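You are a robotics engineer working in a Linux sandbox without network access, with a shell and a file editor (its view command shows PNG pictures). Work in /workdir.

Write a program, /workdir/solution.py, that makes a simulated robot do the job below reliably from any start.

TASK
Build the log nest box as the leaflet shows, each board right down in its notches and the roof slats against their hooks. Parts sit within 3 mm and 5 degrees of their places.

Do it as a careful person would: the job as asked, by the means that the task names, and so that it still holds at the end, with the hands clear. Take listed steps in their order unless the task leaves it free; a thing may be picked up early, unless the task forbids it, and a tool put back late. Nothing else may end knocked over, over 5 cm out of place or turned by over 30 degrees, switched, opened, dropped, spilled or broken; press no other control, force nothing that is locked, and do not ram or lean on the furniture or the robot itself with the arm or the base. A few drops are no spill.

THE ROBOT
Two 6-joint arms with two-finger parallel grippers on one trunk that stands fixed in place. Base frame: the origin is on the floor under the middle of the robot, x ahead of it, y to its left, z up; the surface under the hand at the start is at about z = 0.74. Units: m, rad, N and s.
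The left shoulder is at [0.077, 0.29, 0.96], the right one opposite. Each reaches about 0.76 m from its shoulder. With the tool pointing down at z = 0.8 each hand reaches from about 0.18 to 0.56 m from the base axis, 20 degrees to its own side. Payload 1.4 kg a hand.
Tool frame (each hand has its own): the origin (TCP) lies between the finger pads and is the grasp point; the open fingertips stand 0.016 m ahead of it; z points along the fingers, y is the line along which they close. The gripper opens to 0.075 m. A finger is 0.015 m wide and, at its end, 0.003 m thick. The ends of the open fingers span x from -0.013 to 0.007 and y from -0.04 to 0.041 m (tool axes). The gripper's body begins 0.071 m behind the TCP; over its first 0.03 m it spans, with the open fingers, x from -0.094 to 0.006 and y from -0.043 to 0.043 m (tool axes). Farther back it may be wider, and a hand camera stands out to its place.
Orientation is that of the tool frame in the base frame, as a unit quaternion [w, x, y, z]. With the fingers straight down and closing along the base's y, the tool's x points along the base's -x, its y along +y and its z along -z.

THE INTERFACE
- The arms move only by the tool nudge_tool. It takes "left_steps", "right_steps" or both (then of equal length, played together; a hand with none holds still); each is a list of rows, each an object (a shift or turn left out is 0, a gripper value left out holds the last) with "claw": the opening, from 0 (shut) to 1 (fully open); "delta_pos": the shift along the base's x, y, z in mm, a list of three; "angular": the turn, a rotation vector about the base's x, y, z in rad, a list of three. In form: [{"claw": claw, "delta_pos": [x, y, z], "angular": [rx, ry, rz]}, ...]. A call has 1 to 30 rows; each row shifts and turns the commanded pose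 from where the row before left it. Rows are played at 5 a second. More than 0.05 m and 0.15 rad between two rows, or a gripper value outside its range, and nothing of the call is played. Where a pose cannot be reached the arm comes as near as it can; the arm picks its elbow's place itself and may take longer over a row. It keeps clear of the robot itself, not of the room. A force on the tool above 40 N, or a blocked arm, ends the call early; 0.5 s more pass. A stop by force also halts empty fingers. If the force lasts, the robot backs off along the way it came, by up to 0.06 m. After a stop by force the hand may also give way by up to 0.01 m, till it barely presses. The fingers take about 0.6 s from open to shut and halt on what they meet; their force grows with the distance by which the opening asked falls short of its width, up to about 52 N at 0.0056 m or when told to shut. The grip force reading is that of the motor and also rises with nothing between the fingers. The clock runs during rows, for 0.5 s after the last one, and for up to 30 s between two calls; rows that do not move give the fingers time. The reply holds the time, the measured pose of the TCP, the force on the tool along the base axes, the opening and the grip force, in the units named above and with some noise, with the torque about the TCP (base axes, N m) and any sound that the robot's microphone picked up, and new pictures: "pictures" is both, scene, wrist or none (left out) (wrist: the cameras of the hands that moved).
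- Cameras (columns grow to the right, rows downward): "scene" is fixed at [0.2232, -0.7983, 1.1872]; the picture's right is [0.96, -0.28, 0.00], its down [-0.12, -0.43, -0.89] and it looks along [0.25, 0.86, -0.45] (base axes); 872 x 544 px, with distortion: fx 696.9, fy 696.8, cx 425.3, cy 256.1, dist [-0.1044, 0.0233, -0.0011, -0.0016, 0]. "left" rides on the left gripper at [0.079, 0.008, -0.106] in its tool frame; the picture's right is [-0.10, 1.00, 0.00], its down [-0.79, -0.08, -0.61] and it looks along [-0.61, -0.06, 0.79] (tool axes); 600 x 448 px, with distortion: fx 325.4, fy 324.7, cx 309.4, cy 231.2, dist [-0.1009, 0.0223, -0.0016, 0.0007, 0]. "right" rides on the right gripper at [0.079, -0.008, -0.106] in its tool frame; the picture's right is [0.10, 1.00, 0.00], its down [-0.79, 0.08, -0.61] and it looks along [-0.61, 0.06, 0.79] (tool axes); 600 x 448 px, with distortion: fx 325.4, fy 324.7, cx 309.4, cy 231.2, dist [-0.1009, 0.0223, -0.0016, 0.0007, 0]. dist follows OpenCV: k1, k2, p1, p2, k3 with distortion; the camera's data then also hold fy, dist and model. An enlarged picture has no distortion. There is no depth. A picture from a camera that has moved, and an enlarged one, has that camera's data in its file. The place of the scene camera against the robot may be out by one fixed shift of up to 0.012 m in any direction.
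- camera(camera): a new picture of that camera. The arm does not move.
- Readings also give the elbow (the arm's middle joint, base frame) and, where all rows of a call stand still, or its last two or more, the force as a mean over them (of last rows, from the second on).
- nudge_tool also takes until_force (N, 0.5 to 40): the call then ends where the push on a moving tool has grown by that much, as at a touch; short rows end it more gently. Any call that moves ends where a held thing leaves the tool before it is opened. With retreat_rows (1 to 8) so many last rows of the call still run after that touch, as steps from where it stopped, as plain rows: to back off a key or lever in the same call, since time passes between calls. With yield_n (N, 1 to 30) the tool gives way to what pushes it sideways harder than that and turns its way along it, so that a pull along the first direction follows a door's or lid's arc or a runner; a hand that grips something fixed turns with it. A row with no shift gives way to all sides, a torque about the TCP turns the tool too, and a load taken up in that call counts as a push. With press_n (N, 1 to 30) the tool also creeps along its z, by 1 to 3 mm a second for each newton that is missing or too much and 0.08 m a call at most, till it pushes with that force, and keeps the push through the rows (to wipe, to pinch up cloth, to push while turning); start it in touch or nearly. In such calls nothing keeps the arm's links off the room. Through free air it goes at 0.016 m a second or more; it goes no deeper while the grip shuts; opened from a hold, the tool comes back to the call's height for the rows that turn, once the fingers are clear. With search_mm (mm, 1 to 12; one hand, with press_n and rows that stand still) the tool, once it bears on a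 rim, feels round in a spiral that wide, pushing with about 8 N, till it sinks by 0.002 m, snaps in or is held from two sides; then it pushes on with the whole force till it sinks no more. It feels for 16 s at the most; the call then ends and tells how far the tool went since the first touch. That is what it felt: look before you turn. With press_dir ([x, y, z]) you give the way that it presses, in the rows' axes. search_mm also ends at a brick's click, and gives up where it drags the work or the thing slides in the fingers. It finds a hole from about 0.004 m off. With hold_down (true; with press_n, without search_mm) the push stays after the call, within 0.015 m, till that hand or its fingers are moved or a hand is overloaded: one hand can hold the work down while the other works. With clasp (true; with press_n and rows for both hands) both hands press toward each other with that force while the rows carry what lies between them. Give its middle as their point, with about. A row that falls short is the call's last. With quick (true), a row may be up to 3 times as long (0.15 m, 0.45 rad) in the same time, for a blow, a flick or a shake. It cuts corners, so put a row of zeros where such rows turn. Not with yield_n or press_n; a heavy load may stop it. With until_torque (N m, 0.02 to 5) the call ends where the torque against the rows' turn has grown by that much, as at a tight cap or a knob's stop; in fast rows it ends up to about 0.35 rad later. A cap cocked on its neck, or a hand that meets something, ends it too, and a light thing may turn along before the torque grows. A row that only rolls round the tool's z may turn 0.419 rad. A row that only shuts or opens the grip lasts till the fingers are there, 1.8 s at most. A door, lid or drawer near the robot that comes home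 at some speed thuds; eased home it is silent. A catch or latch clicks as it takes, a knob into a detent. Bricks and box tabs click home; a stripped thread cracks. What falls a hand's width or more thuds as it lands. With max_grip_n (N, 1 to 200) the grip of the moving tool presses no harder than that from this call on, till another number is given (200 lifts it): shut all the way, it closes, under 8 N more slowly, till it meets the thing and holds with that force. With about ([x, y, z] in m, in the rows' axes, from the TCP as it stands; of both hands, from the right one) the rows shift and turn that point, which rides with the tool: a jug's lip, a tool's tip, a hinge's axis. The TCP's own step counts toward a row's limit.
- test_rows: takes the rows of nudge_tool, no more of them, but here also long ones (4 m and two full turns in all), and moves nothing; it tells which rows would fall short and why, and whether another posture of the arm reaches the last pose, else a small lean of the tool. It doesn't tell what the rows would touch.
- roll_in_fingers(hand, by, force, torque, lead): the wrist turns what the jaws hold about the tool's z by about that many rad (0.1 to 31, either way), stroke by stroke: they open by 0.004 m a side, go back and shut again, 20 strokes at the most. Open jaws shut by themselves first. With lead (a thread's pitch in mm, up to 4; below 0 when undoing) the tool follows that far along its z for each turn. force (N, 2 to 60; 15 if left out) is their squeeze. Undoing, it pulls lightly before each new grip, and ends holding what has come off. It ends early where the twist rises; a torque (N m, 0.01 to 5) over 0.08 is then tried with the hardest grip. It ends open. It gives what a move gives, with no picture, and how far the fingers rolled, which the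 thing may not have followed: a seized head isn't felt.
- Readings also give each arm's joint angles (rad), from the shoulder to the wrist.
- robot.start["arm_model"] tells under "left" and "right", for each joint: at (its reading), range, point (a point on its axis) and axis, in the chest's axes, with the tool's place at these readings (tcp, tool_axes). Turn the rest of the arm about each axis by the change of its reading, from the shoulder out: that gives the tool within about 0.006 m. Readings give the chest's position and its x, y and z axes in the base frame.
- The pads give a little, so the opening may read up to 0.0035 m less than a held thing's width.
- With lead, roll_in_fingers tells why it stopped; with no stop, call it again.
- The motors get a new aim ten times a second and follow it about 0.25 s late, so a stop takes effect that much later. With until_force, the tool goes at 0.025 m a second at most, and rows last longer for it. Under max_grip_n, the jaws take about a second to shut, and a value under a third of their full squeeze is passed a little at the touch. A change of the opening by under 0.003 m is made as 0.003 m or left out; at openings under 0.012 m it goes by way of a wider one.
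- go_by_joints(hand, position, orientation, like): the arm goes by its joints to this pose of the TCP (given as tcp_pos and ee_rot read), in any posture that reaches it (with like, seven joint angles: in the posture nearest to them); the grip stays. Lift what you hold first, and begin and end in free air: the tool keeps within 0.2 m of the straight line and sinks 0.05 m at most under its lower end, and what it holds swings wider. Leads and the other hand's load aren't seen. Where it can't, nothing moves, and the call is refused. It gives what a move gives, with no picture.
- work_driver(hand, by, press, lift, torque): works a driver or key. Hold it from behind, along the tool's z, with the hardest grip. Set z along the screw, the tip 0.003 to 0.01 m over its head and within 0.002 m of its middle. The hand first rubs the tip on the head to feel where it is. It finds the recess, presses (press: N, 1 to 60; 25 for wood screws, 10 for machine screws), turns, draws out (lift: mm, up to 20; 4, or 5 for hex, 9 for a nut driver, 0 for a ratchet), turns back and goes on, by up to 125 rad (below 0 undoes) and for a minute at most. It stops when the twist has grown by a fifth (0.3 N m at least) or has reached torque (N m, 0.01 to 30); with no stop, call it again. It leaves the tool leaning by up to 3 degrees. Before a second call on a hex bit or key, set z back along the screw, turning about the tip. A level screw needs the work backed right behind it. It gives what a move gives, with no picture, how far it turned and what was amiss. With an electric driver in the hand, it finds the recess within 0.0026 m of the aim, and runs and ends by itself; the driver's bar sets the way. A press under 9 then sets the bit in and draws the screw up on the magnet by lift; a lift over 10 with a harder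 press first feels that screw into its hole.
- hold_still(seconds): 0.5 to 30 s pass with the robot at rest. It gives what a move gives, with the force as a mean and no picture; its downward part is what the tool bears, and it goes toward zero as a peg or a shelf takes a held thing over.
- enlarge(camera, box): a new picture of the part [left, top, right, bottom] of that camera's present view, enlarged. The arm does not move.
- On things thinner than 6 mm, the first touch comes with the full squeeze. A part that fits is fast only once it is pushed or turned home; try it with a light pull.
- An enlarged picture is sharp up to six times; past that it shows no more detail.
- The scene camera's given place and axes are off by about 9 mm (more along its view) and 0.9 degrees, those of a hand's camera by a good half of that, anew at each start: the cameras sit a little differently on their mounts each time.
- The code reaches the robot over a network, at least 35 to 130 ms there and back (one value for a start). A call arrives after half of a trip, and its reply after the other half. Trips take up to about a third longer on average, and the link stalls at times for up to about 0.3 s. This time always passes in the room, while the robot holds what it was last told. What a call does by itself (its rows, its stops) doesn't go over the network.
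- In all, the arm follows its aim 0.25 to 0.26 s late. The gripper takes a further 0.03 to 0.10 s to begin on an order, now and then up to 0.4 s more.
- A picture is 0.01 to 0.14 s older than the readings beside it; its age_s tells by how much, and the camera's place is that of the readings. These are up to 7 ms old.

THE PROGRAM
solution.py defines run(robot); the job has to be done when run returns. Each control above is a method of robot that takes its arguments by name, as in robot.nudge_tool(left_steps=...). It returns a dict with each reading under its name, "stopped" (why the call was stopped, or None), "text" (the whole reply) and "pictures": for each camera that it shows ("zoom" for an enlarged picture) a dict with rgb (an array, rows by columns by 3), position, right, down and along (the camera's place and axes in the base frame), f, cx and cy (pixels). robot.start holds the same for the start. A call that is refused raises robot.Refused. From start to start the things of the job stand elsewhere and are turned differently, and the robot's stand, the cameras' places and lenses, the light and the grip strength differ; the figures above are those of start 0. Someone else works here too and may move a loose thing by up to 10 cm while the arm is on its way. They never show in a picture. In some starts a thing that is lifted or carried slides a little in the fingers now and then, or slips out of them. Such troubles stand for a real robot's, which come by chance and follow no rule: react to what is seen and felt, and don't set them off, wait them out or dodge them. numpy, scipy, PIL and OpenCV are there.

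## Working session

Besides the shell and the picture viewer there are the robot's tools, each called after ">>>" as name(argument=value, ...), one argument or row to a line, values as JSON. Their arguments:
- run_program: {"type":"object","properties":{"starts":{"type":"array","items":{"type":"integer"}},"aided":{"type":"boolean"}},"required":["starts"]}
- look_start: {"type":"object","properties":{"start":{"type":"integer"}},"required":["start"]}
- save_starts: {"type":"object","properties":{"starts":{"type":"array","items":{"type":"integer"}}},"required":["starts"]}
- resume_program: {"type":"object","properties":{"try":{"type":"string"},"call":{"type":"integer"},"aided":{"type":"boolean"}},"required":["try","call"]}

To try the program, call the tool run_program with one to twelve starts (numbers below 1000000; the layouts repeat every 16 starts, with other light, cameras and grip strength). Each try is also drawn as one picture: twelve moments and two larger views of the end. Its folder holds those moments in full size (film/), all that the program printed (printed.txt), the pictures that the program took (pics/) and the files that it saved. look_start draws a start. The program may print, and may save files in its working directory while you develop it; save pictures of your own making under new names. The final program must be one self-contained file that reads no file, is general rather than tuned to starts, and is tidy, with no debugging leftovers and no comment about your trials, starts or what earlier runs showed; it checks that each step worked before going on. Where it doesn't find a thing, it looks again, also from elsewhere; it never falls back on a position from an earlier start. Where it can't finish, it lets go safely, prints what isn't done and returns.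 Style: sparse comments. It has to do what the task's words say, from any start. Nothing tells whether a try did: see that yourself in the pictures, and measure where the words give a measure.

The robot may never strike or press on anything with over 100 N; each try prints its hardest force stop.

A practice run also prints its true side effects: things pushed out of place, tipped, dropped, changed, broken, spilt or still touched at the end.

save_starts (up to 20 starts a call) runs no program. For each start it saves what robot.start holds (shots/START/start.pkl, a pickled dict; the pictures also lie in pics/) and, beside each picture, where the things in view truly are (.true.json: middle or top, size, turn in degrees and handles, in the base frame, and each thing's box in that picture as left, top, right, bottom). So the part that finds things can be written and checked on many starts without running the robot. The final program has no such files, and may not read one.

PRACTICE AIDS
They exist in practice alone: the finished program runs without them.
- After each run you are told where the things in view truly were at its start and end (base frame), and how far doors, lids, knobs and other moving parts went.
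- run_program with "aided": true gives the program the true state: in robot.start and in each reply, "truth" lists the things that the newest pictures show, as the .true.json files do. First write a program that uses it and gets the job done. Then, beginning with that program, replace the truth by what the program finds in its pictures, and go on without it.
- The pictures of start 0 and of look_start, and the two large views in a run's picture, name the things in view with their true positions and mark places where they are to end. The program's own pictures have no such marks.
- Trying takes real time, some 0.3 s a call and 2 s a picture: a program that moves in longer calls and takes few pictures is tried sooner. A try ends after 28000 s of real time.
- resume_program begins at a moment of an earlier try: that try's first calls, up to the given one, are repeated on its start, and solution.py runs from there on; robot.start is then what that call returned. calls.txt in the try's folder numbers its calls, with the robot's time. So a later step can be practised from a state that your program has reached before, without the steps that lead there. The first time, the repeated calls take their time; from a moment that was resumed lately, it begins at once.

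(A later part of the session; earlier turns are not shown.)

```bash
cd /workdir && cat src/a_kin.py src/b_shapes.py
```

```text
import collections
import contextlib
import functools
import itertools
import math

import cv2
import numpy as np
from scipy.linalg import block_diag
from scipy.optimize import linear_sum_assignment
from scipy.sparse.csgraph import shortest_path
from scipy.spatial import ConvexHull
from scipy.spatial.transform import Rotation

MM = 1e-3
DEG = math.pi / 180
X, Y, Z = np.eye(3)
MAT = 0.75
RANDOM = np.random.default_rng(0)


# ---------------------------------------------------------------- rigid motions

def pose(p=(0, 0, 0), R=np.eye(3)):
    T = np.zeros(np.shape(p)[:-1] + (4, 4))
    T[..., :3, :3], T[..., :3, 3], T[..., 3, 3] = R, p, 1
    return T


def shift(x=0.0, y=0.0, z=0.0):
    return pose((x, y, z))


def turn(vector):
    return pose(R=cv2.Rodrigues(np.asarray(vector, float))[0])


def inv(T):
    return pose(-T[:3, :3].T @ T[:3, 3], T[:3, :3].T)


def apply(T, points):
    return np.asarray(points) @ T[:3, :3].T + T[:3, 3]


def rotvec(R):
    return Rotation.from_matrix(R[:3, :3]).as_rotvec()


def nudged(T, d):
    """T shifted by d[:3] and turned about its own origin by d[3:], both in base axes."""
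    return pose(T[:3, 3] + d[:3], turn(d[3:])[:3, :3] @ T[:3, :3])


def difference(A, B):
    """The d for which nudged(B, d) is A."""
    return np.r_[A[:3, 3] - B[:3, 3], rotvec(A[:3, :3] @ B[:3, :3].T)]


def between(A, B, count):
    d = difference(B, A)
    return [nudged(A, d * k / count) for k in range(1, count + 1)]


def norm(v):
    return float(np.linalg.norm(v))


def wrap(angle):
    return (angle + math.pi) % (2 * math.pi) - math.pi


def heading(T):
    return math.atan2(T[1, 0], T[0, 0])


def level(x, y, z, yaw):
    return shift(x, y, z) @ turn(Z * yaw)


def sites_on_mat(xs, ys, degrees):
    x, y, yaw = np.reshape(np.meshgrid(xs, ys, degrees, indexing="ij"), (3, -1))
    return pose(np.c_[x, y, np.full(len(x), MAT)], Rotation.from_rotvec(np.outer(yaw * DEG, Z)).as_matrix())


def scatter(mm, degrees, T=np.eye(4)):
    """The covariance of a pose known to so many millimetres and degrees: one number each, or three in the axes of T."""
    return spun(T) @ np.diag(np.r_[np.full(3, MM) * mm, np.full(3, DEG) * degrees] ** 2) @ spun(T).T


def carry(lever):
    """Turns a small motion of a body at one point into its motion at another."""
    C = np.eye(6)
    C[:3, 3:] = np.cross(lever, np.eye(3))
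    return C


def spun(T):
    return np.kron(np.eye(2), T[:3, :3])


DOWN = pose(R=np.diag([-1.0, 1.0, -1.0]))


# ---------------------------------------------------------------- arm kinematics

class Chain:
    """Forward and inverse kinematics of one arm, from the model that the robot reports."""
    JOINTS = [0, 1, 3, 4, 5, 6]

    def __init__(self, model, chest):
        at, point, axis, limits = (np.array(model[k], float)[self.JOINTS] for k in ("at", "point", "axis", "range"))
        axis /= np.linalg.norm(axis, axis=1, keepdims=True)
        self.low, self.high = limits.T
        self.point, self.axis = np.zeros((6, 3)), np.zeros((6, 3))
        T = pose(chest)
        for j in range(6):
            self.point[j], self.axis[j] = apply(T, point[j]), np.round(T[:3, :3] @ axis[j])
            T = T @ pose(point[j]) @ turn(-at[j] * axis[j]) @ pose(-point[j])
        self.twists = np.array([pose(np.cross(p, a), np.cross(np.eye(3), a)) for p, a in zip(self.point, self.axis)])
        self.twists[:, 3, 3] = 0
        self.tool = T @ pose(model["tcp"], np.array(model["tool_axes"]).T)
        self.tool[:3, :3] = np.round(self.tool[:3, :3])
        self.wrist = np.array([self.point[5, 0], *self.point[4, 1:]])
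        self.wrist_in_tool = apply(inv(self.tool), self.wrist)
        self.links = [(b - a)[[0, 2]] for a, b in zip(self.point[1:4], [*self.point[2:4], self.wrist])]

    def stages(self, q):
        q = np.asarray(q)[..., None, None]
        steps = np.eye(4) + np.sin(q) * self.twists + (1 - np.cos(q)) * (self.twists @ self.twists)
        return np.array(list(itertools.accumulate(np.moveaxis(steps, -3, 0), np.matmul)))

    def forward(self, q):
        """The tool's pose for any array of joint angles."""
        return self.stages(q)[-1] @ self.tool

    def frames(self, q):
        """The tool's pose, and a point and the axis of every joint."""
        stages = self.stages(q)
        points, axes = np.einsum("jab,kjb->kja", stages[:, :3, :3], [self.point, self.axis])
        return stages[-1] @ self.tool, points + stages[:, :3, 3], axes

    def solve(self, T):
        """Elbow-up joint angles for any array of tool poses, and the reach (m) that each leaves to spare."""
        R = T[..., :3, :3]
        w = T[..., :3, 3] + R @ self.wrist_in_tool - self.point[0]
        swing = np.arctan2(w[..., 1], w[..., 0])
        out = np.cos(swing)[..., None] * R[..., 0, :] + np.sin(swing)[..., None] * R[..., 1, :]
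        side = np.cos(swing)[..., None] * R[..., 1, :] - np.sin(swing)[..., None] * R[..., 0, :]
        sign = self.tool[1, 2]
        q5 = np.arccos(np.clip(side[..., 2] * sign, -1, 1))
        pitch = np.arctan2(out[..., 2], R[..., 2, 2]) % (2 * math.pi)
        q6 = np.arctan2(side[..., 0], side[..., 1]) * self.axis[5, 1] * sign
        (a, b, c), tilt = [norm(v) for v in self.links], [math.atan2(*v) for v in self.links]
        r = np.hypot(w[..., 0], w[..., 1]) - (self.point[1, 0] - self.point[0, 0]) - c * np.sin(pitch + tilt[2])
        h = w[..., 2] - (self.point[1, 2] - self.point[0, 2]) - c * np.cos(pitch + tilt[2])
        bend = np.arccos(np.clip((r * r + h * h - a * a - b * b) / (2 * a * b), -1, 1))
        q2 = np.arctan2(r, h) - np.arctan2(b * np.sin(bend), a + b * np.cos(bend)) - tilt[0]
        q3 = bend + tilt[0] - tilt[1]
        q = np.stack([swing * self.axis[0, 2], q2, q3, pitch - q2 - q3, q5, q6], -1)
        return q, a + b - np.hypot(r, h)

    def inverse(self, T):
        return self.solve(T)[0]

    def forearm(self, T):
        """Points along the forearm, from the elbow to the wrist, for an array of tool poses."""
        q = self.inverse(T)
        points = [self.point[1] - self.point[0]]
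        for (out, up), angle in zip(self.links, np.cumsum(q[..., 1:4], -1).T):
            c, s = np.cos(angle), np.sin(angle)
            points.append(points[-1] + np.stack([out * c + up * s, 0 * c, up * c - out * s], -1))
        points = np.concatenate([np.linspace(points[1], points[2], 6), points[3][None]])
        swing = q[..., 0] * self.axis[0, 2]
        return self.point[0] + np.stack([points[..., 0] * np.cos(swing), points[..., 0] * np.sin(swing), points[..., 2]], -1)


# ---------------------------------------------------------------- shapes of the parts and the hand (mm)

SHADE = np.array([[1 / 3, 1, 0], [1 / 3, -1, 1], [1 / 3, 0, -1]])


class Shape:
    """A union of convex pieces, the edges that a camera can see on it, and the ways in which it can lie.

    Its shades are ranges of log brightness, red over green and green over blue, all against the mat's.
    """

    def __init__(self, name, shades, pieces, edges=(), rests=(), count=1):
        self.name, self.count, self.shades = name, count, np.array(shades).T
        self.tone = np.r_[self.shades[1, 0] - 0.3, self.shades.mean(0)[1:]] @ np.linalg.inv(SHADE)
        self.edges = np.array(edges, float).reshape(-1, 2, 3) * MM
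        hulls = [np.unique(np.round(ConvexHull(np.array(p, float) * MM).equations, 7), axis=0) for p in pieces]
        most = max(len(h) for h in hulls)
        self.planes = np.array([np.vstack([h] + [h[:1]] * (most - len(h))) for h in hulls])
        self.pieces = [np.array(p, float) * MM for p in pieces]
        self.corners = np.unique(np.vstack(self.pieces), axis=0)
        self.low, self.high = self.corners.min(0), self.corners.max(0)
        self.twins = np.array([np.eye(4), turn(Z * math.pi)])
        rolls = [turn(X * a * DEG) for a in rests]
        self.rests = [shift(z=-apply(R, self.corners)[:, 2].min()) @ R for R in rolls]

    def skin(self):
        """Points all over the shape, about 12 mm apart."""
        lines = [np.linspace(a, b, int(norm(b - a) / 0.004) + 2)
                 for piece in self.pieces for a, b in itertools.combinations(piece, 2)]
        points = np.vstack([self.corners] + lines)
        first = np.unique(np.floor(points / 0.012), axis=0, return_index=True)[1]
        return points[np.union1d(first, np.arange(len(self.corners)))]

    def core(self):
        return np.vstack([p.mean(0) + k * (p - p.mean(0)) for p in self.pieces for k in (0.2, 0.45, 0.7)])

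    def like(self, tone):
        shade = tone @ SHADE
        return np.all((shade > self.shades[0]) & (shade < self.shades[1]), -1)

    def distance(self, points):
        """A lower bound of each point's distance from the shape; negative inside."""
        return (self.planes[..., :3] @ points.T + self.planes[..., 3:]).max(1).min(0)


def extrude(profile, axis, a, b):
    return [np.insert(np.array(p, float), axis, w) for w in (a, b) for p in profile]


def outline(profile, axis, a, b):
    v, n = extrude(profile, axis, a, b), len(profile)
    return [(v[k + i], v[k + (i + 1) % n]) for k in (0, n) for i in range(n)] + [(v[i], v[n + i]) for i in range(n)]


def rect(u0, u1, v0, v1):
    return [(u0, v0), (u1, v0), (u1, v1), (u0, v1)]


def mirrored(half):
    return half + [(-u, v) for u, v in reversed(half)]


def notch(z, inward, depth=10):
    """The profile of one notch in an edge at height z, from the middle of the board outward."""
    return [(44, z), (45.5, z + 1.5 * inward), (45.5, z + depth * inward),
            (58.5, z + depth * inward), (58.5, z + 1.5 * inward), (60, z)]


def log_pieces(z0, z1, web0, web1, y):
    spans = [(-45.5, 45.5, z0, z1), (58.5, 72, z0, z1), (-72, -58.5, z0, z1), (-72, 72, web0, web1)]
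    return [extrude(rect(*s), 1, y - 6, y + 6) for s in spans]


def make_board():
    h = 19.8
    profile = mirrored(notch(-h, 1) + [(72, -h), (72, h)] + notch(h, -1)[::-1])
    pieces = log_pieces(-h, h, 10 - h, h - 10, 0)
    board = Shape("wall board", ((-0.8, 0.9), (0.125, 0.48), (0.06, 0.24)), pieces, outline(profile, 1, -6, 6), (0, 90), 10)
    board.twins = np.vstack([board.twins, board.twins @ turn(X * math.pi)])
    return board


def make_floor():
    plate, sill = rect(-81.7, 81.7, -81.7, 81.7), mirrored([(72, 15), (72, 35)] + notch(35, -1)[::-1])
    pieces, edges = [extrude(plate, 2, 0, 15)], outline(plate, 2, 0, 15)
    for y in (-52, 52):
        pieces += log_pieces(15, 35, 15, 25, y)
        edges += outline(sill, 1, y - 6, y + 6)
    return Shape("floor", ((-0.6, 0.7), (0.23, 0.41), (0.13, 0.27)), pieces, edges, (0,))


def make_gable():
    hook = [(72, 8), (74.2, 8), (80.5, 20.5), (76.6, 23.4), (72, 17)]
    profile = mirrored(notch(0, 1) + [(72, 0)] + hook + [(6.5, 62.8), (6.5, 52.8)])
    halves = [[(6.5, 10), (72, 10), (72, 17), (6.5, 62.8)], hook, rect(58.5, 72, 0, 10)]
    flats = halves + [[(-u, v) for u, v in p] for p in halves] + [rect(-45.5, 45.5, 0, 10), rect(-6.5, 6.5, 10, 52.8)]
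    pieces, shades = [extrude(p, 1, -6, 6) for p in flats], ((-0.3, 1.1), (0.03, 0.26), (-0.16, 0.09))
    return Shape("gable", shades, pieces, outline(profile, 1, -6, 6), (0, 90), 2)


def make_slat():
    plate, batten = rect(-76, 76, -19, 19), rect(-43.5, 43.5, -11, 11)
    pieces = [extrude(plate, 2, 0, 9.4), extrude(batten, 2, -4, 0)]
    return Shape("roof slat", ((-0.8, 0.6), (-0.33, -0.015), (0.035, 0.27)), pieces, outline(plate, 2, 0, 9.4), (0, 180), 4)


def make_ridge():
    cap, keel = [(-21, 24.6), (21, 24.6), (21, 33.2), (0, 40.6), (-21, 33.2)], mirrored(notch(0, 1, 8) + [(72, 0), (72, 24.6)])
    pieces = [extrude(cap, 0, -78, 78)] + log_pieces(0, 24.6, 8, 24.6, 0)
    edges = outline(cap, 0, -78, 78) + outline(keel, 1, -6, 6)
    return Shape("ridge", ((-1.0, 0.35), (0.2, 0.39), (0.01, 0.125)), pieces, edges, (0, 58.6, 160.6))


@functools.lru_cache(None)
def make_hand(gap):
    """The gripper in its tool frame, open by gap. A finger's sections are (z, back, inner face, outer face)."""
    sections = [(16, -3.8, 0, 2.6), (9, -11.1, 0, 3.9), (-11, -28.6, 0.7, 7.4), (-48, -62.1, 3.2, 22.8), (-62, -72, 3.5, 25)]
    pieces, edges = [], []
    for side in (-1, 1):
        rings = [[(x, side * (gap / 2 + y), z) for x, y in rect(back, 6.7, inner, outer)]
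                 for z, back, inner, outer in sections]
        pieces += [a + b for a, b in zip(rings, rings[1:])]
        edges += [(a[k], b[k]) for a, b in zip(rings, rings[1:4]) for k in range(3)] + [rings[0][1:3]]
    wide = max(gap / 2 + 25, 45)
    pieces += [extrude(rect(-94, 6.7, -wide, wide), 2, -100, -62), extrude(rect(-85, 0, -40, 40), 2, -210, -100),
               extrude(rect(52, 108, -30, 30), 2, -145, -92)]
    return Shape("hand", ((-0.9, -0.1), (0.08, 0.16), (-0.12, -0.04)), pieces, edges)


def make_solid(name, *boxes):
    return Shape(name, make_hand(75).shades.T, [extrude(rect(*box[:4]), 2, *box[4:]) for box in boxes])


LIMB = make_solid("limb", (-38, 38, -38, 38, -38, 38))
TRUNK = make_solid("trunk", (-200, 160, -480, 480, 600, 868), (0, 118, 240, 360, 868, 1000), (0, 118, -360, -240, 868, 1000))
BOARD, FLOOR, GABLE, SLAT, RIDGE = KIT = make_board(), make_floor(), make_gable(), make_slat(), make_ridge()


class Body:
    """A shape at a pose, perhaps riding on a parent."""

    def __init__(self, shape, T, parent=None):
        self.shape, self.T, self.parent = shape, T, parent
        self.trust, self.doubts, self.fitted, self.buried = 0.0, 0, False, False
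        self.local = inv(parent.T) @ T if parent else T

    def levers(self):
        return spun(self.parent.T) if self.parent else np.eye(6)

    def correct(self, d):
        self.local = nudged(self.local, d)

    def refresh(self):
        self.T = self.parent.T @ self.local if self.parent else self.local


def clearance(shape, poses, bodies):
    """For each pose of a shape, how far it stays from the bodies (0.03 m at most)."""
    poses = np.asarray(poses)
    room = np.full(len(poses), 0.03)
    reach = np.linalg.norm(shape.corners, axis=1).max() + 0.03
    for body in bodies:
        box, local = body.shape, inv(body.T) @ poses
        close = np.flatnonzero(np.maximum(box.low - local[:, :3, 3], local[:, :3, 3] - box.high).max(1) < reach)
        points = shape.skin @ local[close, :3, :3].transpose(0, 2, 1) + local[close, None, :3, 3]
        near = np.nonzero(np.all((points > box.low - 0.03) & (points < box.high + 0.03), 2))
        np.minimum.at(room, close[near[0]], box.distance(points[near]))
    return room


def overlap(a, b):
    """Whether two bodies take up the same room."""
    if norm(a.T[:3, 3] - b.T[:3, 3]) > 0.2:
        return False
    inside = [np.mean(q.shape.distance(apply(inv(q.T) @ p.T, p.shape.core)) < 0) for p, q in ((a, b), (b, a))]
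    return max(inside) > 0.08
```

```bash
cd /workdir && cat src/c_vision.py
```

```text
# ---------------------------------------------------------------- pictures and edge fitting

def camera_pose(picture):
    u, _, v = np.linalg.svd(np.array([picture["right"], picture["down"], picture["along"]]).T)
    return pose(picture["position"], u @ v)


class View:
    """An undistorted picture from a camera, with the hand that stands in its way."""

    def __init__(self, picture, camera, hand=None):
        self.rgb, self.camera, self.hand = picture["rgb"], camera, hand
        self.f, self.centre = picture["f"], np.array([picture["cx"], picture["cy"]])
        self.size = np.array(self.rgb.shape[1::-1])
        self.tone = np.log(cv2.GaussianBlur(self.rgb.astype(np.float32), (0, 0), 0.8) + 20)
        self.grid = np.mgrid[3:self.size[0]:6, 3:self.size[1]:6].reshape(2, -1).T.astype(float)

    def balance(self, mat, weight):
        """Makes the tones relative to the mat's shade. Refines that shade from this picture and returns it."""
        shades, rays = self.lookup(self.grid[None])[0] @ SHADE, self.rays(self.grid)
        hand, spots = cast(self.eye, rays, self.riders)[1] == 0, self.ground(rays)
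        if mat is None:
            mat = np.r_[4.7, np.median(shades[hand], 0)[1:] - self.hand.shades.mean(0)[1:]]
        shades, found = shades[~hand & (np.abs(spots[:, :2] - [0.4, 0]) < [0.2, 0.4]).all(1)], mat
        for window in (0.05, 0.035) if weight else (0.07, 0.045, 0.035):
            alike = shades[np.all(np.abs(shades - found) < [0.7, window, window], 1)]
            found = np.median(alike, 0) if len(alike) > 60 else found
        mat = np.r_[found[0], (mat[1:] * weight + found[1:] * (len(alike) + 1)) / (weight + len(alike) + 1)]
        self.tone -= (mat @ np.linalg.inv(SHADE)).astype(np.float32)
        return mat, weight + len(alike)

    @property
    def eye(self):
        return self.camera.T[:3, 3]

    @property
    def riders(self):
        return [Body(self.hand, self.camera.T @ inv(self.camera.local))] if self.hand else []

    def project(self, points):
        c = (points - self.eye) @ self.camera.T[:3, :3]
        return c[..., :2] / np.maximum(c[..., 2:], 1e-3) * self.f + self.centre, c[..., 2]

    def rays(self, pixels):
        c = np.concatenate([(pixels - self.centre) / self.f, np.ones(pixels.shape[:-1] + (1,))], -1)
        return c @ self.camera.T[:3, :3].T

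    def ground(self, rays, height=MAT):
        return self.eye + rays * (height - self.eye[2]) / np.minimum(rays[..., 2:], -1e-3)

    def inside(self, pixels, margin=2):
        return np.all((pixels >= margin) & (pixels <= self.size - 1 - margin), -1)

    def frames(self, shape, T):
        return self.inside(self.project(apply(T, shape.corners))[0], -4).all()

    def lookup(self, pixels):
        p = pixels.astype(np.float32)
        return cv2.remap(self.tone, p[..., 0], p[..., 1], cv2.INTER_LINEAR, borderMode=cv2.BORDER_REPLICATE)

    def patches(self):
        """For each kind of part, a half-size map of where its shades are near."""
        return {s: cv2.dilate(s.like(self.tone[::2, ::2]).astype(np.uint8), np.ones((3, 3))) for s in KIT}

    def halved(self, points):
        at = (self.project(points)[0].clip(-9, 9999) * 0.5 + 0.25).astype(np.int32).clip(0, self.size // 2 - 1)
        return at[..., 1], at[..., 0]

    def edge_maps(self):
        """Half-size maps of edges in brightness and in hue, one for each of twelve directions."""
        small = cv2.resize(self.tone, None, fx=0.5, fy=0.5, interpolation=cv2.INTER_AREA)
        small, maps = cv2.GaussianBlur(small, (0, 0), 0.5), []
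        for plane in (small.mean(2), 2 * (small[..., 0] - small[..., 1])):
            gx, gy = (cv2.Sobel(plane, cv2.CV_32F, *d, scale=0.125) for d in ((1, 0), (0, 1)))
            size = np.hypot(gx, gy) + 1e-6
            for a in np.arange(12) * 30 * DEG:
                facing = np.clip((gx * math.cos(a) + gy * math.sin(a)) / size, 0, 1) ** 6
                maps.append(cv2.GaussianBlur(facing * size / (size + 0.06), (0, 0), 0.8))
        maps = np.array(maps)
        maps[:, [0, -1]] = maps[:, :, [0, -1]] = 0
        return maps

    def segments(self):
        """Straight edges in the picture, longest first."""
        planes = self.tone.mean(2) * 95 + 150, (self.tone[..., 0] - self.tone[..., 1]) * 200 + 100
        found = [cv2.createLineSegmentDetector().detect(p.clip(0, 255).astype(np.uint8))[0] for p in planes]
        ends = np.vstack([np.zeros((0, 1, 4))] + [f for f in found if f is not None]).reshape(-1, 2, 2)
        length = np.linalg.norm(ends[:, 1] - ends[:, 0], axis=1)
        order = np.argsort(-length)
        return ends[order[length[order] > 22]]


def cast(origin, rays, bodies):
    """For each ray: the depth of the first hit, the body's index (or -1) and the face's normal."""
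    depth, index, normal = np.full(len(rays), np.inf), np.full(len(rays), -1), np.tile(Z, (len(rays), 1))
    for k, body in enumerate(bodies):
        shape, R = body.shape, body.T[:3, :3]
        o, d = (origin - body.T[:3, 3]) @ R, rays @ R + 1e-12
        a, b = (shape.low - o) / d, (shape.high - o) / d
        near, far = np.minimum(a, b).max(1), np.maximum(a, b).min(1)
        some = np.flatnonzero((near < far) & (far > 0) & (near < depth))
        if not len(some):
            continue
        slope = (d[some] @ shape.planes[..., :3].reshape(-1, 3).T).reshape(len(some), *shape.planes.shape[:2]) + 1e-15
        t = -(shape.planes[..., :3] @ o + shape.planes[..., 3]) / slope
        entry = np.where(slope < 0, t, -np.inf)
        first = entry.max(2)
        first[(first > np.where(slope > 0, t, np.inf).min(2)) | (first < 0)] = np.inf
        piece, rows = first.argmin(1), np.arange(len(some))
        hit = first[rows, piece] < depth[some]
        face = entry[rows, piece].argmax(1)
        depth[some[hit]], index[some[hit]] = first[rows, piece][hit], k
        normal[some[hit]] = shape.planes[piece[hit], face[hit], :3] @ R.T
    return depth, index, normal


def expected_tone(index, normal, bodies):
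    tones = np.array([b.shape.tone for b in bodies] + [np.zeros(3)])[index]
    return tones + np.log(0.65 + 0.35 * np.clip(normal[:, 2:], -0.5, 1))


class Edges:
    """Points on the edges of some bodies that one view should show, each with the contrast to expect."""

    def __init__(self, view, targets, others=(), spacing=6.0):
        riders = view.riders
        bodies = targets + [b for b in others if b not in targets] + riders
        self.view, self.targets = view, targets
        owner, local, tangent = [], [], []
        for k, body in enumerate(targets):
            ends = body.shape.edges
            px, depth = view.project(apply(body.T, ends))
            counts = np.minimum(np.linalg.norm(px[:, 1] - px[:, 0], axis=1) / spacing + 0.4, 70).astype(int)
            counts[depth.min(1) < 0.01] = 0
            which = np.repeat(np.arange(len(ends)), counts)
            along = (np.arange(len(which)) - np.repeat(np.cumsum(counts) - counts, counts) + 0.5) / counts[which]
            step = ends[which, 1] - ends[which, 0]
            owner.append(np.full(len(which), k))
            local.append(ends[which, 0] + along[:, None] * step)
            tangent.append(step / np.linalg.norm(step, axis=1, keepdims=True) @ body.T[:3, :3].T)
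        self.owner, self.local, tangent = np.concatenate(owner), np.vstack(local), np.vstack(tangent)
        points = self.points()
        px, depth = view.project(points)
        along = view.project(points + tangent * 1e-4)[0] - px
        self.normal = along[:, ::-1] * [1, -1] / (np.linalg.norm(along, axis=1, keepdims=True) + 1e-12)
        keep = view.inside(px, 4)
        keep[keep] = cast(view.eye, view.rays(px[keep]), bodies)[0] > depth[keep] - 0.6 * MM
        self.keep(keep)
        px, n = px[keep], keep.sum()
        offsets = np.array([-3.0, -0.6, 0.6, 3.0])[:, None, None]
        _, index, facing = cast(view.eye, view.rays(px + offsets * self.normal).reshape(-1, 3), bodies)
        tone, index = expected_tone(index, facing, bodies).reshape(4, n, 3), index.reshape(4, n)
        self.contrast = tone[2] - tone[1]
        self.open = (index[1] < 0) != (index[2] < 0)
        clutter = np.maximum(np.linalg.norm(tone[0] - tone[1], axis=1), np.linalg.norm(tone[3] - tone[2], axis=1))
        size = np.linalg.norm(self.contrast, axis=1)
        racked = points[keep, 2] < MAT + 0.009
        self.weight = np.clip(size / 0.5, 0, 1) * np.where(clutter > 0.15, 0.4, 1.0) * np.where(racked, 0.3, 1.0)
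        self.keep((size > 0.1) & np.all(index < len(bodies) - len(riders), 0))

    def keep(self, mask):
        for name in ("owner", "local", "normal", "contrast", "open", "weight"):
            if hasattr(self, name):
                setattr(self, name, getattr(self, name)[mask])

    def points(self):
        T = np.array([b.T for b in self.targets])[self.owner]
        return np.einsum("nij,nj->ni", T[:, :3, :3], self.local) + T[:, :3, 3]

    def match(self, reach):
        """Finds up to three candidate places for each point along its normal, with their strengths."""
        self.found = self.strength = np.zeros((0, 3))
        if not len(self.owner):
            return
        px = self.view.project(self.points())[0]
        offsets = np.arange(-reach - 1, reach + 1.01, 0.5)
        line = px[:, None] + offsets[None, :, None] * self.normal[:, None]
        side = 1.5 * (self.normal[:, ::-1] * [1, -1])[:, None]
        colour = np.exp(sum(self.view.lookup(line + k * side) for k in (-1, 0, 1)) / 3)
        slope = (colour[:, 4:] - colour[:, :-4]) / colour.mean(1, keepdims=True)
        unit = self.contrast / np.linalg.norm(self.contrast, axis=1, keepdims=True)
        unsigned = np.where(self.open, 0.6, 0.15)[:, None] * np.linalg.norm(slope, axis=2)
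        s = np.maximum(np.einsum("nkc,nc->nk", slope, unit), unsigned)
        peak = np.where((s[:, 1:-1] > s[:, :-2]) & (s[:, 1:-1] >= s[:, 2:]), s[:, 1:-1], 0)
        best = np.argsort(-peak, axis=1)[:, :3]
        a, b, c = (np.take_along_axis(s, best + k, 1) for k in range(3))
        fine = np.clip(0.5 * (a - c) / np.minimum(a - 2 * b + c, -1e-9), -0.5, 0.5)
        self.found = np.sum(px * self.normal, 1)[:, None] + offsets[best + 3] + 0.5 * fine
        strength = np.take_along_axis(peak, best, 1)
        self.strength = np.clip((strength - 0.03) / 0.12, 0, 1) * np.sqrt(strength / (strength[:, :1] + 1e-9))

    def residuals(self, scale):
        """The miss in pixels of the likeliest candidate of each point, and how much to believe it."""
        miss = self.found - np.sum(self.view.project(self.points())[0] * self.normal, 1)[:, None]
        belief = self.strength / (1 + (miss / scale) ** 2) ** 2
        pick = belief.argmax(1)[:, None]
        return np.take_along_axis(miss, pick, 1)[:, 0], np.take_along_axis(belief, pick, 1)[:, 0]

    def gradients(self):
        """The points, and how each one's pixel moves along its normal as it moves in the room."""
        points, R = self.points(), self.view.camera.T[:3, :3]
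        c = (points - self.view.eye) @ R
        g = np.c_[self.normal, -np.sum(self.normal * c[:, :2], 1) / c[:, 2]] * self.view.f / c[:, 2:]
        return points, g @ R.T

    def scores(self, points):
        """For each row of trial places (one for every point), how much like these edges the picture is there."""
        parts = np.c_[self.contrast.mean(1), 2 * (self.contrast[:, 0] - self.contrast[:, 1])]
        channel = np.abs(parts).argmax(1)
        toward = self.normal * np.sign(parts[np.arange(len(parts)), channel])[:, None]
        direction, at = np.round(np.arctan2(toward[:, 1], toward[:, 0]) / (30 * DEG)).astype(int), self.view.halved(points)
        same, opposite = (self.view.edge_maps[(channel * 12 + (direction + k) % 12, *at)] for k in (0, 6))
        return np.maximum(same, 0.6 * self.open * opposite) @ self.weight / (self.weight.sum() + 3)

    def tally(self):
        """For each body: how much edge should show, and how much of it does."""
        self.match(3)
        n = len(self.targets)
        return np.bincount(self.owner, self.weight, n), np.bincount(self.owner, self.residuals(1.5)[1] * self.weight, n)

    def agreement(self):
        """The share of the edges that shows: of all, and of those that fix the first body along its length."""
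        self.match(3)
        belief, slope = self.residuals(1.5)[1], self.gradients()[1]
        lengthwise = self.weight * (np.abs(slope @ self.targets[0].T[:3, 0]) > 0.25 * np.linalg.norm(slope, axis=1))
        return belief @ self.weight / (self.weight.sum() + 3), belief @ lengthwise / (lengthwise.sum() + 1)


def solve(view, bodies, others, means, covariance, stages=((8, 3.0), (4, 1.5), (3, 1.0))):
    """Moves the camera and the bodies to fit the picture, given their joint prior. Returns the new covariance."""
    things, information = [view.camera] + bodies, np.linalg.inv(covariance)
    for reach, scale in stages:
        edges = Edges(view, bodies, others)
        edges.match(reach)
        rows = np.arange(len(edges.owner))
        # Bright faces look a little wider than they are; that must not pass for nearness.
        glare = np.eye(len(bodies))[edges.owner] * np.sign(edges.contrast.sum(1, keepdims=True))
        for step in range(5):
            miss, belief = edges.residuals(scale * max(1.0, 2.0 - 0.5 * step))
            points, slope = edges.gradients()
            origins = np.array([b.T[:3, 3] for b in bodies])[edges.owner]
            J = np.zeros((len(rows), len(things), 6))
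            J[:, 0] = -np.c_[slope, np.cross(points - view.eye, slope)]
            J[rows, edges.owner + 1] = np.c_[slope, np.cross(points - origins, slope)]
            J, w = J.reshape(len(rows), 6 * len(things)), belief * edges.weight / (1.5 * scale) ** 2
            J -= glare @ ((glare.T * w) @ J / (np.abs(glare.T) @ w + 1)[:, None])
            H = information + J.T @ (J * w[:, None])
            pull = information @ np.concatenate([difference(T, t.T) for T, t in zip(means, things)])
            for thing, d in zip(things, np.linalg.solve(H, pull + J.T @ (miss * w)).reshape(-1, 6)):
                thing.T = nudged(thing.T, d)
    return np.linalg.inv(H)


def likeliest_motion(edges, T, covariance, samples=3000):
    """Tries motions of all the edges about T, drawn from a covariance, and returns the best as a transform."""
    edges.keep(np.arange(len(edges.owner)) % (len(edges.owner) // 160 + 1) == 0)
    levers, random = edges.points() - T[:3, 3], np.random.default_rng(0)
    root, best = np.linalg.cholesky(covariance), np.zeros((1, 6))
    for width in (1.3, 0.4, 0.15):
        z = np.vstack([best, best[np.arange(samples) % len(best)] + width * random.standard_normal((samples, 6))])
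        d = z @ root.T
        moved = levers @ Rotation.from_rotvec(d[:, 3:]).as_matrix().transpose(0, 2, 1) + d[:, None, :3] + T[:3, 3]
        best = z[np.argsort(0.002 * (z * z).sum(1) - edges.scores(moved))[:10]]
    return nudged(T, root @ best[0]) @ inv(T)


def resting_guesses(view, segment, shape, rest, height):
    """Poses of a resting shape that lay one of its long upper edges on a straight edge in the picture."""
    rays = view.rays(segment)
    n = np.cross(*rays)
    ends = apply(shift(z=height) @ rest, shape.edges)
    long = np.linalg.norm(ends[:, 1] - ends[:, 0], axis=1) > 0.07
    upper = ends[:, :, 2].max(1) > height + 0.011
    seen = set()
    for a, b in ends[long & upper]:
        u, middle = b - a, (a + b) / 2
        ray = rays.mean(0)
        on = view.eye + ray * (middle[2] - view.eye[2]) / ray[2]
        ratio = -n[2] * u[2] / (norm(n[:2]) * norm(u[:2]) + 1e-12)
        if abs(ratio) > 1 or ray[2] > -0.15:
            continue
        for sign in (1, -1):
            yaw = math.atan2(n[1], n[0]) - math.atan2(u[1], u[0]) + sign * math.acos(ratio)
            T = turn(Z * yaw)
            T = pose(on - apply(T, middle)) @ T @ shift(z=height) @ rest
            key = tuple(np.round(np.r_[T[:3, 3], np.sort(apply(T, shape.corners)[:, 0])[:8]], 4))
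            if key not in seen:
                seen.add(key)
                yield T, np.cross(n, Z) / norm(n[:2])


def purity(view, bodies, others):
    """The share of what should show of some bodies that has their shades."""
    corners = view.project(np.vstack([apply(b.T, b.shape.corners) for b in bodies]))[0].clip(0, view.size - 1)
    pixels = np.stack(np.meshgrid(*np.linspace(corners.min(0), corners.max(0), 28).T), -1).reshape(-1, 2)
    rays, tones = view.rays(pixels), view.lookup(pixels[None])[0]
    depth, index, _ = cast(view.eye, rays, bodies + [b for b in others if b not in bodies] + view.riders)
    low, alike, weight = view.eye[2] + rays[:, 2] * depth.clip(0, 9) < MAT + 0.01, 5e-6, 1e-5
    for k, body in enumerate(bodies):
        shown = (index == k) * np.where(low & (body.shape is not SLAT and body.T[2, 2] > 0.9), 0.01, 1)
        alike, weight = alike + shown @ body.shape.like(tones), weight + shown.sum()
    return alike / weight
```

```bash
cd /workdir && cat src/d_belief.py src/e_arm.py
```

```text
# ---------------------------------------------------------------- what is known, and how well

class Belief:
    """A Kalman filter over the arms' errors and the poses of cameras and parts. Parents come before their riders."""

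    def __init__(self):
        self.sizes, self.P = {}, np.zeros((0, 0))

    def block(self, thing):
        start = sum(self.sizes[t] for t in itertools.takewhile(lambda t: t is not thing, self.sizes))
        return slice(start, start + self.sizes[thing])

    def add(self, thing, covariance):
        self.sizes[thing], self.P = len(covariance), block_diag(self.P, covariance)
        return thing

    def drop(self, thing):
        block = self.block(thing)
        self.P = np.delete(np.delete(self.P, block, 0), block, 1)
        del self.sizes[thing]

    def blur(self, thing, covariance, keep=1.0):
        block = self.block(thing)
        self.P[block] *= np.reshape(keep, (-1, 1))
        self.P[:, block] *= keep
        self.P[block, block] += covariance

    def sway(self, shares, covariance):
        """Blurs several things by one common motion, of which each takes its share."""
        J = np.zeros((len(self.P), 6))
        for thing, share in shares.items():
            J[self.block(thing)] = share * np.eye(6)
        self.P += J @ covariance @ J.T

    def refresh(self):
        for thing in self.sizes:
            thing.refresh()

    def spread(self, thing):
        """How unsure a body's place on its parent is (m)."""
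        return math.sqrt(np.diag(self.P)[self.block(thing)][:3].sum())

    def jacobian(self, thing):
        J = np.zeros((6, len(self.P)))
        J[:, self.block(thing)] = thing.levers()
        return J + carry(thing.T[:3, 3] - thing.parent.T[:3, 3]) @ self.jacobian(thing.parent) if thing.parent else J

    def between(self, thing, other):
        """The covariance of one thing's pose as seen from another."""
        J = self.jacobian(thing) - carry(thing.T[:3, 3] - other.T[:3, 3]) @ self.jacobian(other)
        return J @ self.P @ J.T

    def prior(self, things):
        """The things' joint prior, as poses, covariance and the gain that leads back to the state."""
        found = [t.T for t in things]
        self.refresh()
        means, J = [t.T for t in things], np.vstack([self.jacobian(t) for t in things])
        for thing, T in zip(things, found):
            thing.T = T
        S = J @ self.P @ J.T
        return means, S, np.linalg.solve(S, J @ self.P).T

    def absorb(self, things, covariance):
        """Takes in the poses that the things have been fitted to, and their covariance."""
        means, S, gain = self.prior(things)
        step = gain @ np.concatenate([difference(t.T, T) for t, T in zip(things, means)])
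        self.P -= gain @ (S - covariance) @ gain.T
        self.P = (self.P + self.P.T) / 2
        for thing in self.sizes:
            thing.correct(step[self.block(thing)])
        self.refresh()


# ---------------------------------------------------------------- one arm

class Slipped(Exception):
    """A step did not go as planned; the scene has to be looked at again."""


class Arm:
    """Moves one hand to true poses. Its errors: joint offsets, sag per N m, backlash, the base's place, and the rest."""
    OFFSET, SAG, LASH, BASE, REST = slice(0, 6), slice(6, 12), slice(12, 18), slice(18, 24), slice(24, 30)
    USUAL = 1e-3 * np.ravel([[0, 0, 0, 55, 0, 0], [0, 0.8, 1, 12, 4, 0], [-2, 0, 0, 0, -1, 0], [15, 0, -2, 0, -7, 0], [0] * 6])
    SPREAD = 1e-3 * np.ravel([[20, 15, 15, 35, 50, 50], [0, 1, 1.5, 6, 5, 0], [1.5, 0, 0, 0, 1, 1], [7, 7, 6, 6, 6, 0],
                              [1.2, 1.2, 1.2, 5, 5, 5]])
    parent = None

    def __init__(self, robot, side, belief):
        start = robot.start
        self.robot, self.side, self.belief = robot, side, belief
        self.sign = 1 if side == "left" else -1
        self.chain = Chain(start["arm_model"][side], start["chest position"])
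        self.errors, self.lash, self.trim = self.USUAL.copy(), np.zeros(6), np.zeros(6)
        self.held, self.width, self.mat, self.setbacks = None, 0.0, (None, 0), []
        self.read = self.command = self.reading(start)
        self.q, self.gap, self.T = self.chain.inverse(self.read), start[side + "_finger_gap"], self.truly(self.read)
        self.mount = inv(self.read) @ camera_pose(start["pictures"][side])
        belief.add(self, np.diag(self.SPREAD ** 2))
        self.camera = belief.add(Body(None, self.T @ self.mount, self), scatter((3, 3, 7), 0.35, self.mount))
        first = View(start["pictures"][side], self.camera)
        self.lens = first.f, first.centre, first.size

    def reading(self, reply):
        return pose(reply[self.side + "_tcp_pos"], Rotation.from_quat(np.roll(reply[self.side + "_ee_rot"], -1)).as_matrix())

    def load(self, q):
        """Roughly the torque that gravity puts on each joint."""
        T, points, axes = self.chain.frames(q)
        places = np.array([points[1:3].mean(0), points[2:4].mean(0), points[4], apply(T, [-0.04, 0, -0.12])])
        weights = np.outer([13.0, 9.0, 4.5, 10.0], -Z)
        return np.array([np.cross(places[k:] - p, weights[k:]).sum(0) @ a for k, p, a in zip((0, 0, 1, 2, 3, 3), points, axes)])

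    def bent(self, q):
        return q + self.errors[self.OFFSET] + self.errors[self.SAG] * self.load(q) + self.errors[self.LASH] * self.lash

    def truly(self, read):
        q = self.chain.inverse(read)
        T = nudged(read, difference(self.chain.forward(self.bent(q)), self.chain.forward(q)))
        return nudged(T, carry(T[:3, 3] - self.chain.point[0]) @ self.errors[self.BASE] + self.errors[self.REST])

    def aim(self, T):
        """What the readings say when the tool is truly at T."""
        read = T
        for _ in range(3):
            read = nudged(read, difference(T, self.truly(read)))
        return read

    def joints_for(self, T):
        """Roughly the joint readings at any array of true poses, and the reach that each leaves to spare."""
        q, reach = self.chain.solve(pose(-self.errors[self.BASE][:3]) @ T)
        return q - self.bent(self.q) + self.q, reach

    def poses_for(self, q):
        return pose(self.errors[self.BASE][:3]) @ self.chain.forward(q + self.bent(self.q) - self.q)

    def slack(self, T, spare=0.012):
        """How far true poses stay from the joints' ends, from the shoulder, and from a straight elbow."""
        q, reach = self.joints_for(T)
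        out = np.linalg.norm((T @ np.r_[self.chain.wrist_in_tool, 1])[..., :2] - self.chain.point[0, :2], axis=-1)
        return np.min([reach - spare, out - 0.17, 0.2 * np.minimum(q - self.chain.low, self.chain.high - q).min(-1)], 0)

    def reluctance(self, T):
        """A cost for tool poses like those at which something has gone wrong before."""
        gaps = [np.linalg.norm((T - bad)[..., :3, :] * [4, 4, 4, 70], axis=(-2, -1)) for bad in self.setbacks]
        return sum(5 * np.exp(-gap ** 2 / 2) for gap in gaps)

    @property
    def hand(self):
        return Body(make_hand(round(self.gap / MM)), self.T)

    def bodies(self, T):
        """The hand and the forearm with the tool at T."""
        return [Body(self.hand.shape, T)] + [Body(LIMB, pose(p)) for p in self.chain.forearm(T[None])[:, 0]]

    def levers(self):
        T, points, axes = self.chain.frames(self.bent(self.q))
        J = np.c_[np.cross(axes, T[:3, 3] - points), axes].T
        return np.c_[J, J * self.load(self.q), J * self.lash, carry(T[:3, 3] - points[0]), np.eye(6)]

    def correct(self, d):
        self.errors += d

    def refresh(self):
        self.T = self.truly(self.read)

    def sense(self, read):
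        """Takes a new reading; the part of the error that no joint explains fades with the way gone."""
        d, q = difference(read, self.read), self.chain.inverse(read)
        keep = np.ones(30)
        keep[self.REST] = math.exp(-norm(d[:3]) / 0.2 - norm(d[3:]))
        self.errors *= keep
        self.belief.blur(self, np.diag(self.SPREAD ** 2 * (1 - keep ** 2)), keep)
        self.lash = np.clip(self.lash + (q - self.q) / 0.004, -1, 1)
        self.read, self.q = read, q
        self.belief.refresh()

    def flex(self, mm, degrees):
        """Allows for bending that the readings don't show."""
        self.belief.blur(self, block_diag(np.zeros((24, 24)), scatter(mm, degrees)))

    def view(self, spot=None):
        """A new picture of all that the camera sees, or of what is around a spot."""
        f, centre, size = self.lens
        box = np.array([[0, 0], size])
        if spot is not None:
            ray = apply(inv(self.camera.T), spot)
            half = min(0.125 * f / ray[2], size[1] / 2)
            box = np.clip(centre + f * ray[:2] / ray[2], half, size - half) + [[-half], [half]]
        picture = self.robot.enlarge(camera=self.side, box=box.astype(int).ravel().tolist())["pictures"]["zoom"]
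        self.sense(camera_pose(picture) @ inv(self.mount))
        view = View(picture, self.camera, self.hand.shape)
        self.mat = view.balance(*self.mat)
        return view

    def play(self, poses, gap=None, **options):
        """Runs through commanded poses, a row each. Returns why it stopped early, if it did."""
        for first in range(0, len(poses), 30):
            rows, command = [], self.command
            for T in poses[first:first + 30]:
                d, command = difference(T, command), T
                rows.append({"delta_pos": (d[:3] / MM).tolist(), "angular": d[3:].tolist()})
                if gap is not None:
                    rows[-1]["claw"] = min(gap / 0.075, 1.0)
            reply = self.robot.nudge_tool(**{self.side + "_steps": rows}, **options)
            self.command, self.gap = command, reply[self.side + "_finger_gap"]
            self.sense(self.reading(reply))
            stopped = reply["stopped"] or ("out of reach" if "out of reach" in reply["text"] else None)
            if stopped:
                self.command = self.read
                return stopped
        return None

    def rows(self, joints, step):
        """Commanded poses along straight legs in joint space, easing in and out of the whole way."""
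        joints = np.array(joints)
        fine = np.vstack([np.linspace(a, b, 8, endpoint=False) for a, b in zip(joints, joints[1:])] + [joints[-1]])
        poses = self.chain.forward(fine)
        moves = np.array([difference(b, a) for a, b in zip(poses, poses[1:])])
        way = np.cumsum(np.maximum(np.linalg.norm(moves[:, :3], axis=1) / step, np.linalg.norm(moves[:, 3:], axis=1) / 0.13))
        count = int(way[-1] + 1.7)
        sizes = np.minimum(1.0, 0.55 * (1 + np.minimum(np.arange(count), np.arange(count)[::-1])))
        sizes = sizes if sizes.sum() >= way[-1] else np.r_[sizes[:1], 1.0, sizes[1:]]
        marks = np.cumsum(sizes) / sizes.sum() * way[-1]
        return self.chain.forward(np.transpose([np.interp(marks, np.r_[0, way], column) for column in fine.T]))

    def move(self, *stations, step=0.04, gap=None):
        """Goes through true poses by the joints."""
        self.trim = np.zeros(6)
        joints = [self.chain.inverse(T) for T in [self.command] + [self.aim(T) for T in stations]]
        return self.play(self.rows(np.clip(joints, self.chain.low + 0.01, self.chain.high - 0.01), step), gap)

    def glide(self, *stations, step=0.012, gap=None, **options):
        """Goes through true poses in straight lines."""
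        poses = [self.command]
        for T in stations:
            goal = nudged(self.aim(T), self.trim)
            d = difference(goal, poses[-1])
            poses += between(poses[-1], goal, 1 + int(max(norm(d[:3]), 0.25 * norm(d[3:])) / step))
        return self.play(poses[1:], gap, **options)

    def miss(self, T):
        d = difference(T, self.T)
        return norm(d[:3] * [1, 1, 0.4]) + 0.04 * norm(d[3:])

    def allow_for_lag(self, gain=1.0, axes=(0, 1, 2, 3, 4, 5)):
        """Lets later glides make up for how far friction and weight now keep the tool from its command."""
        self.trim[list(axes)] = np.clip(gain * difference(self.command, self.read), -0.012, 0.012)[list(axes)]

    def line_up(self, T):
        """Comes down toward a true pose in short steps, until the tool is on the line that leads there."""
        for height in (0.006, 0.004, 0.002, 0.0):
            self.allow_for_lag()
            self.glide(raised(T, height))
            d = difference(T, self.T)
            aside = np.cross(d[:3], (raised(T, 1.0) - T)[:3, 3])
            if DEBUG: DEBUG('  line', d[:3] / MM, d[3:] / DEG)
            if math.hypot(norm(aside), 0.05 * d[5]) < 0.0007:
                break
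        self.allow_for_lag(0.9)

    def grip(self, gap, **options):
        return self.play([self.command], gap, **options)
```

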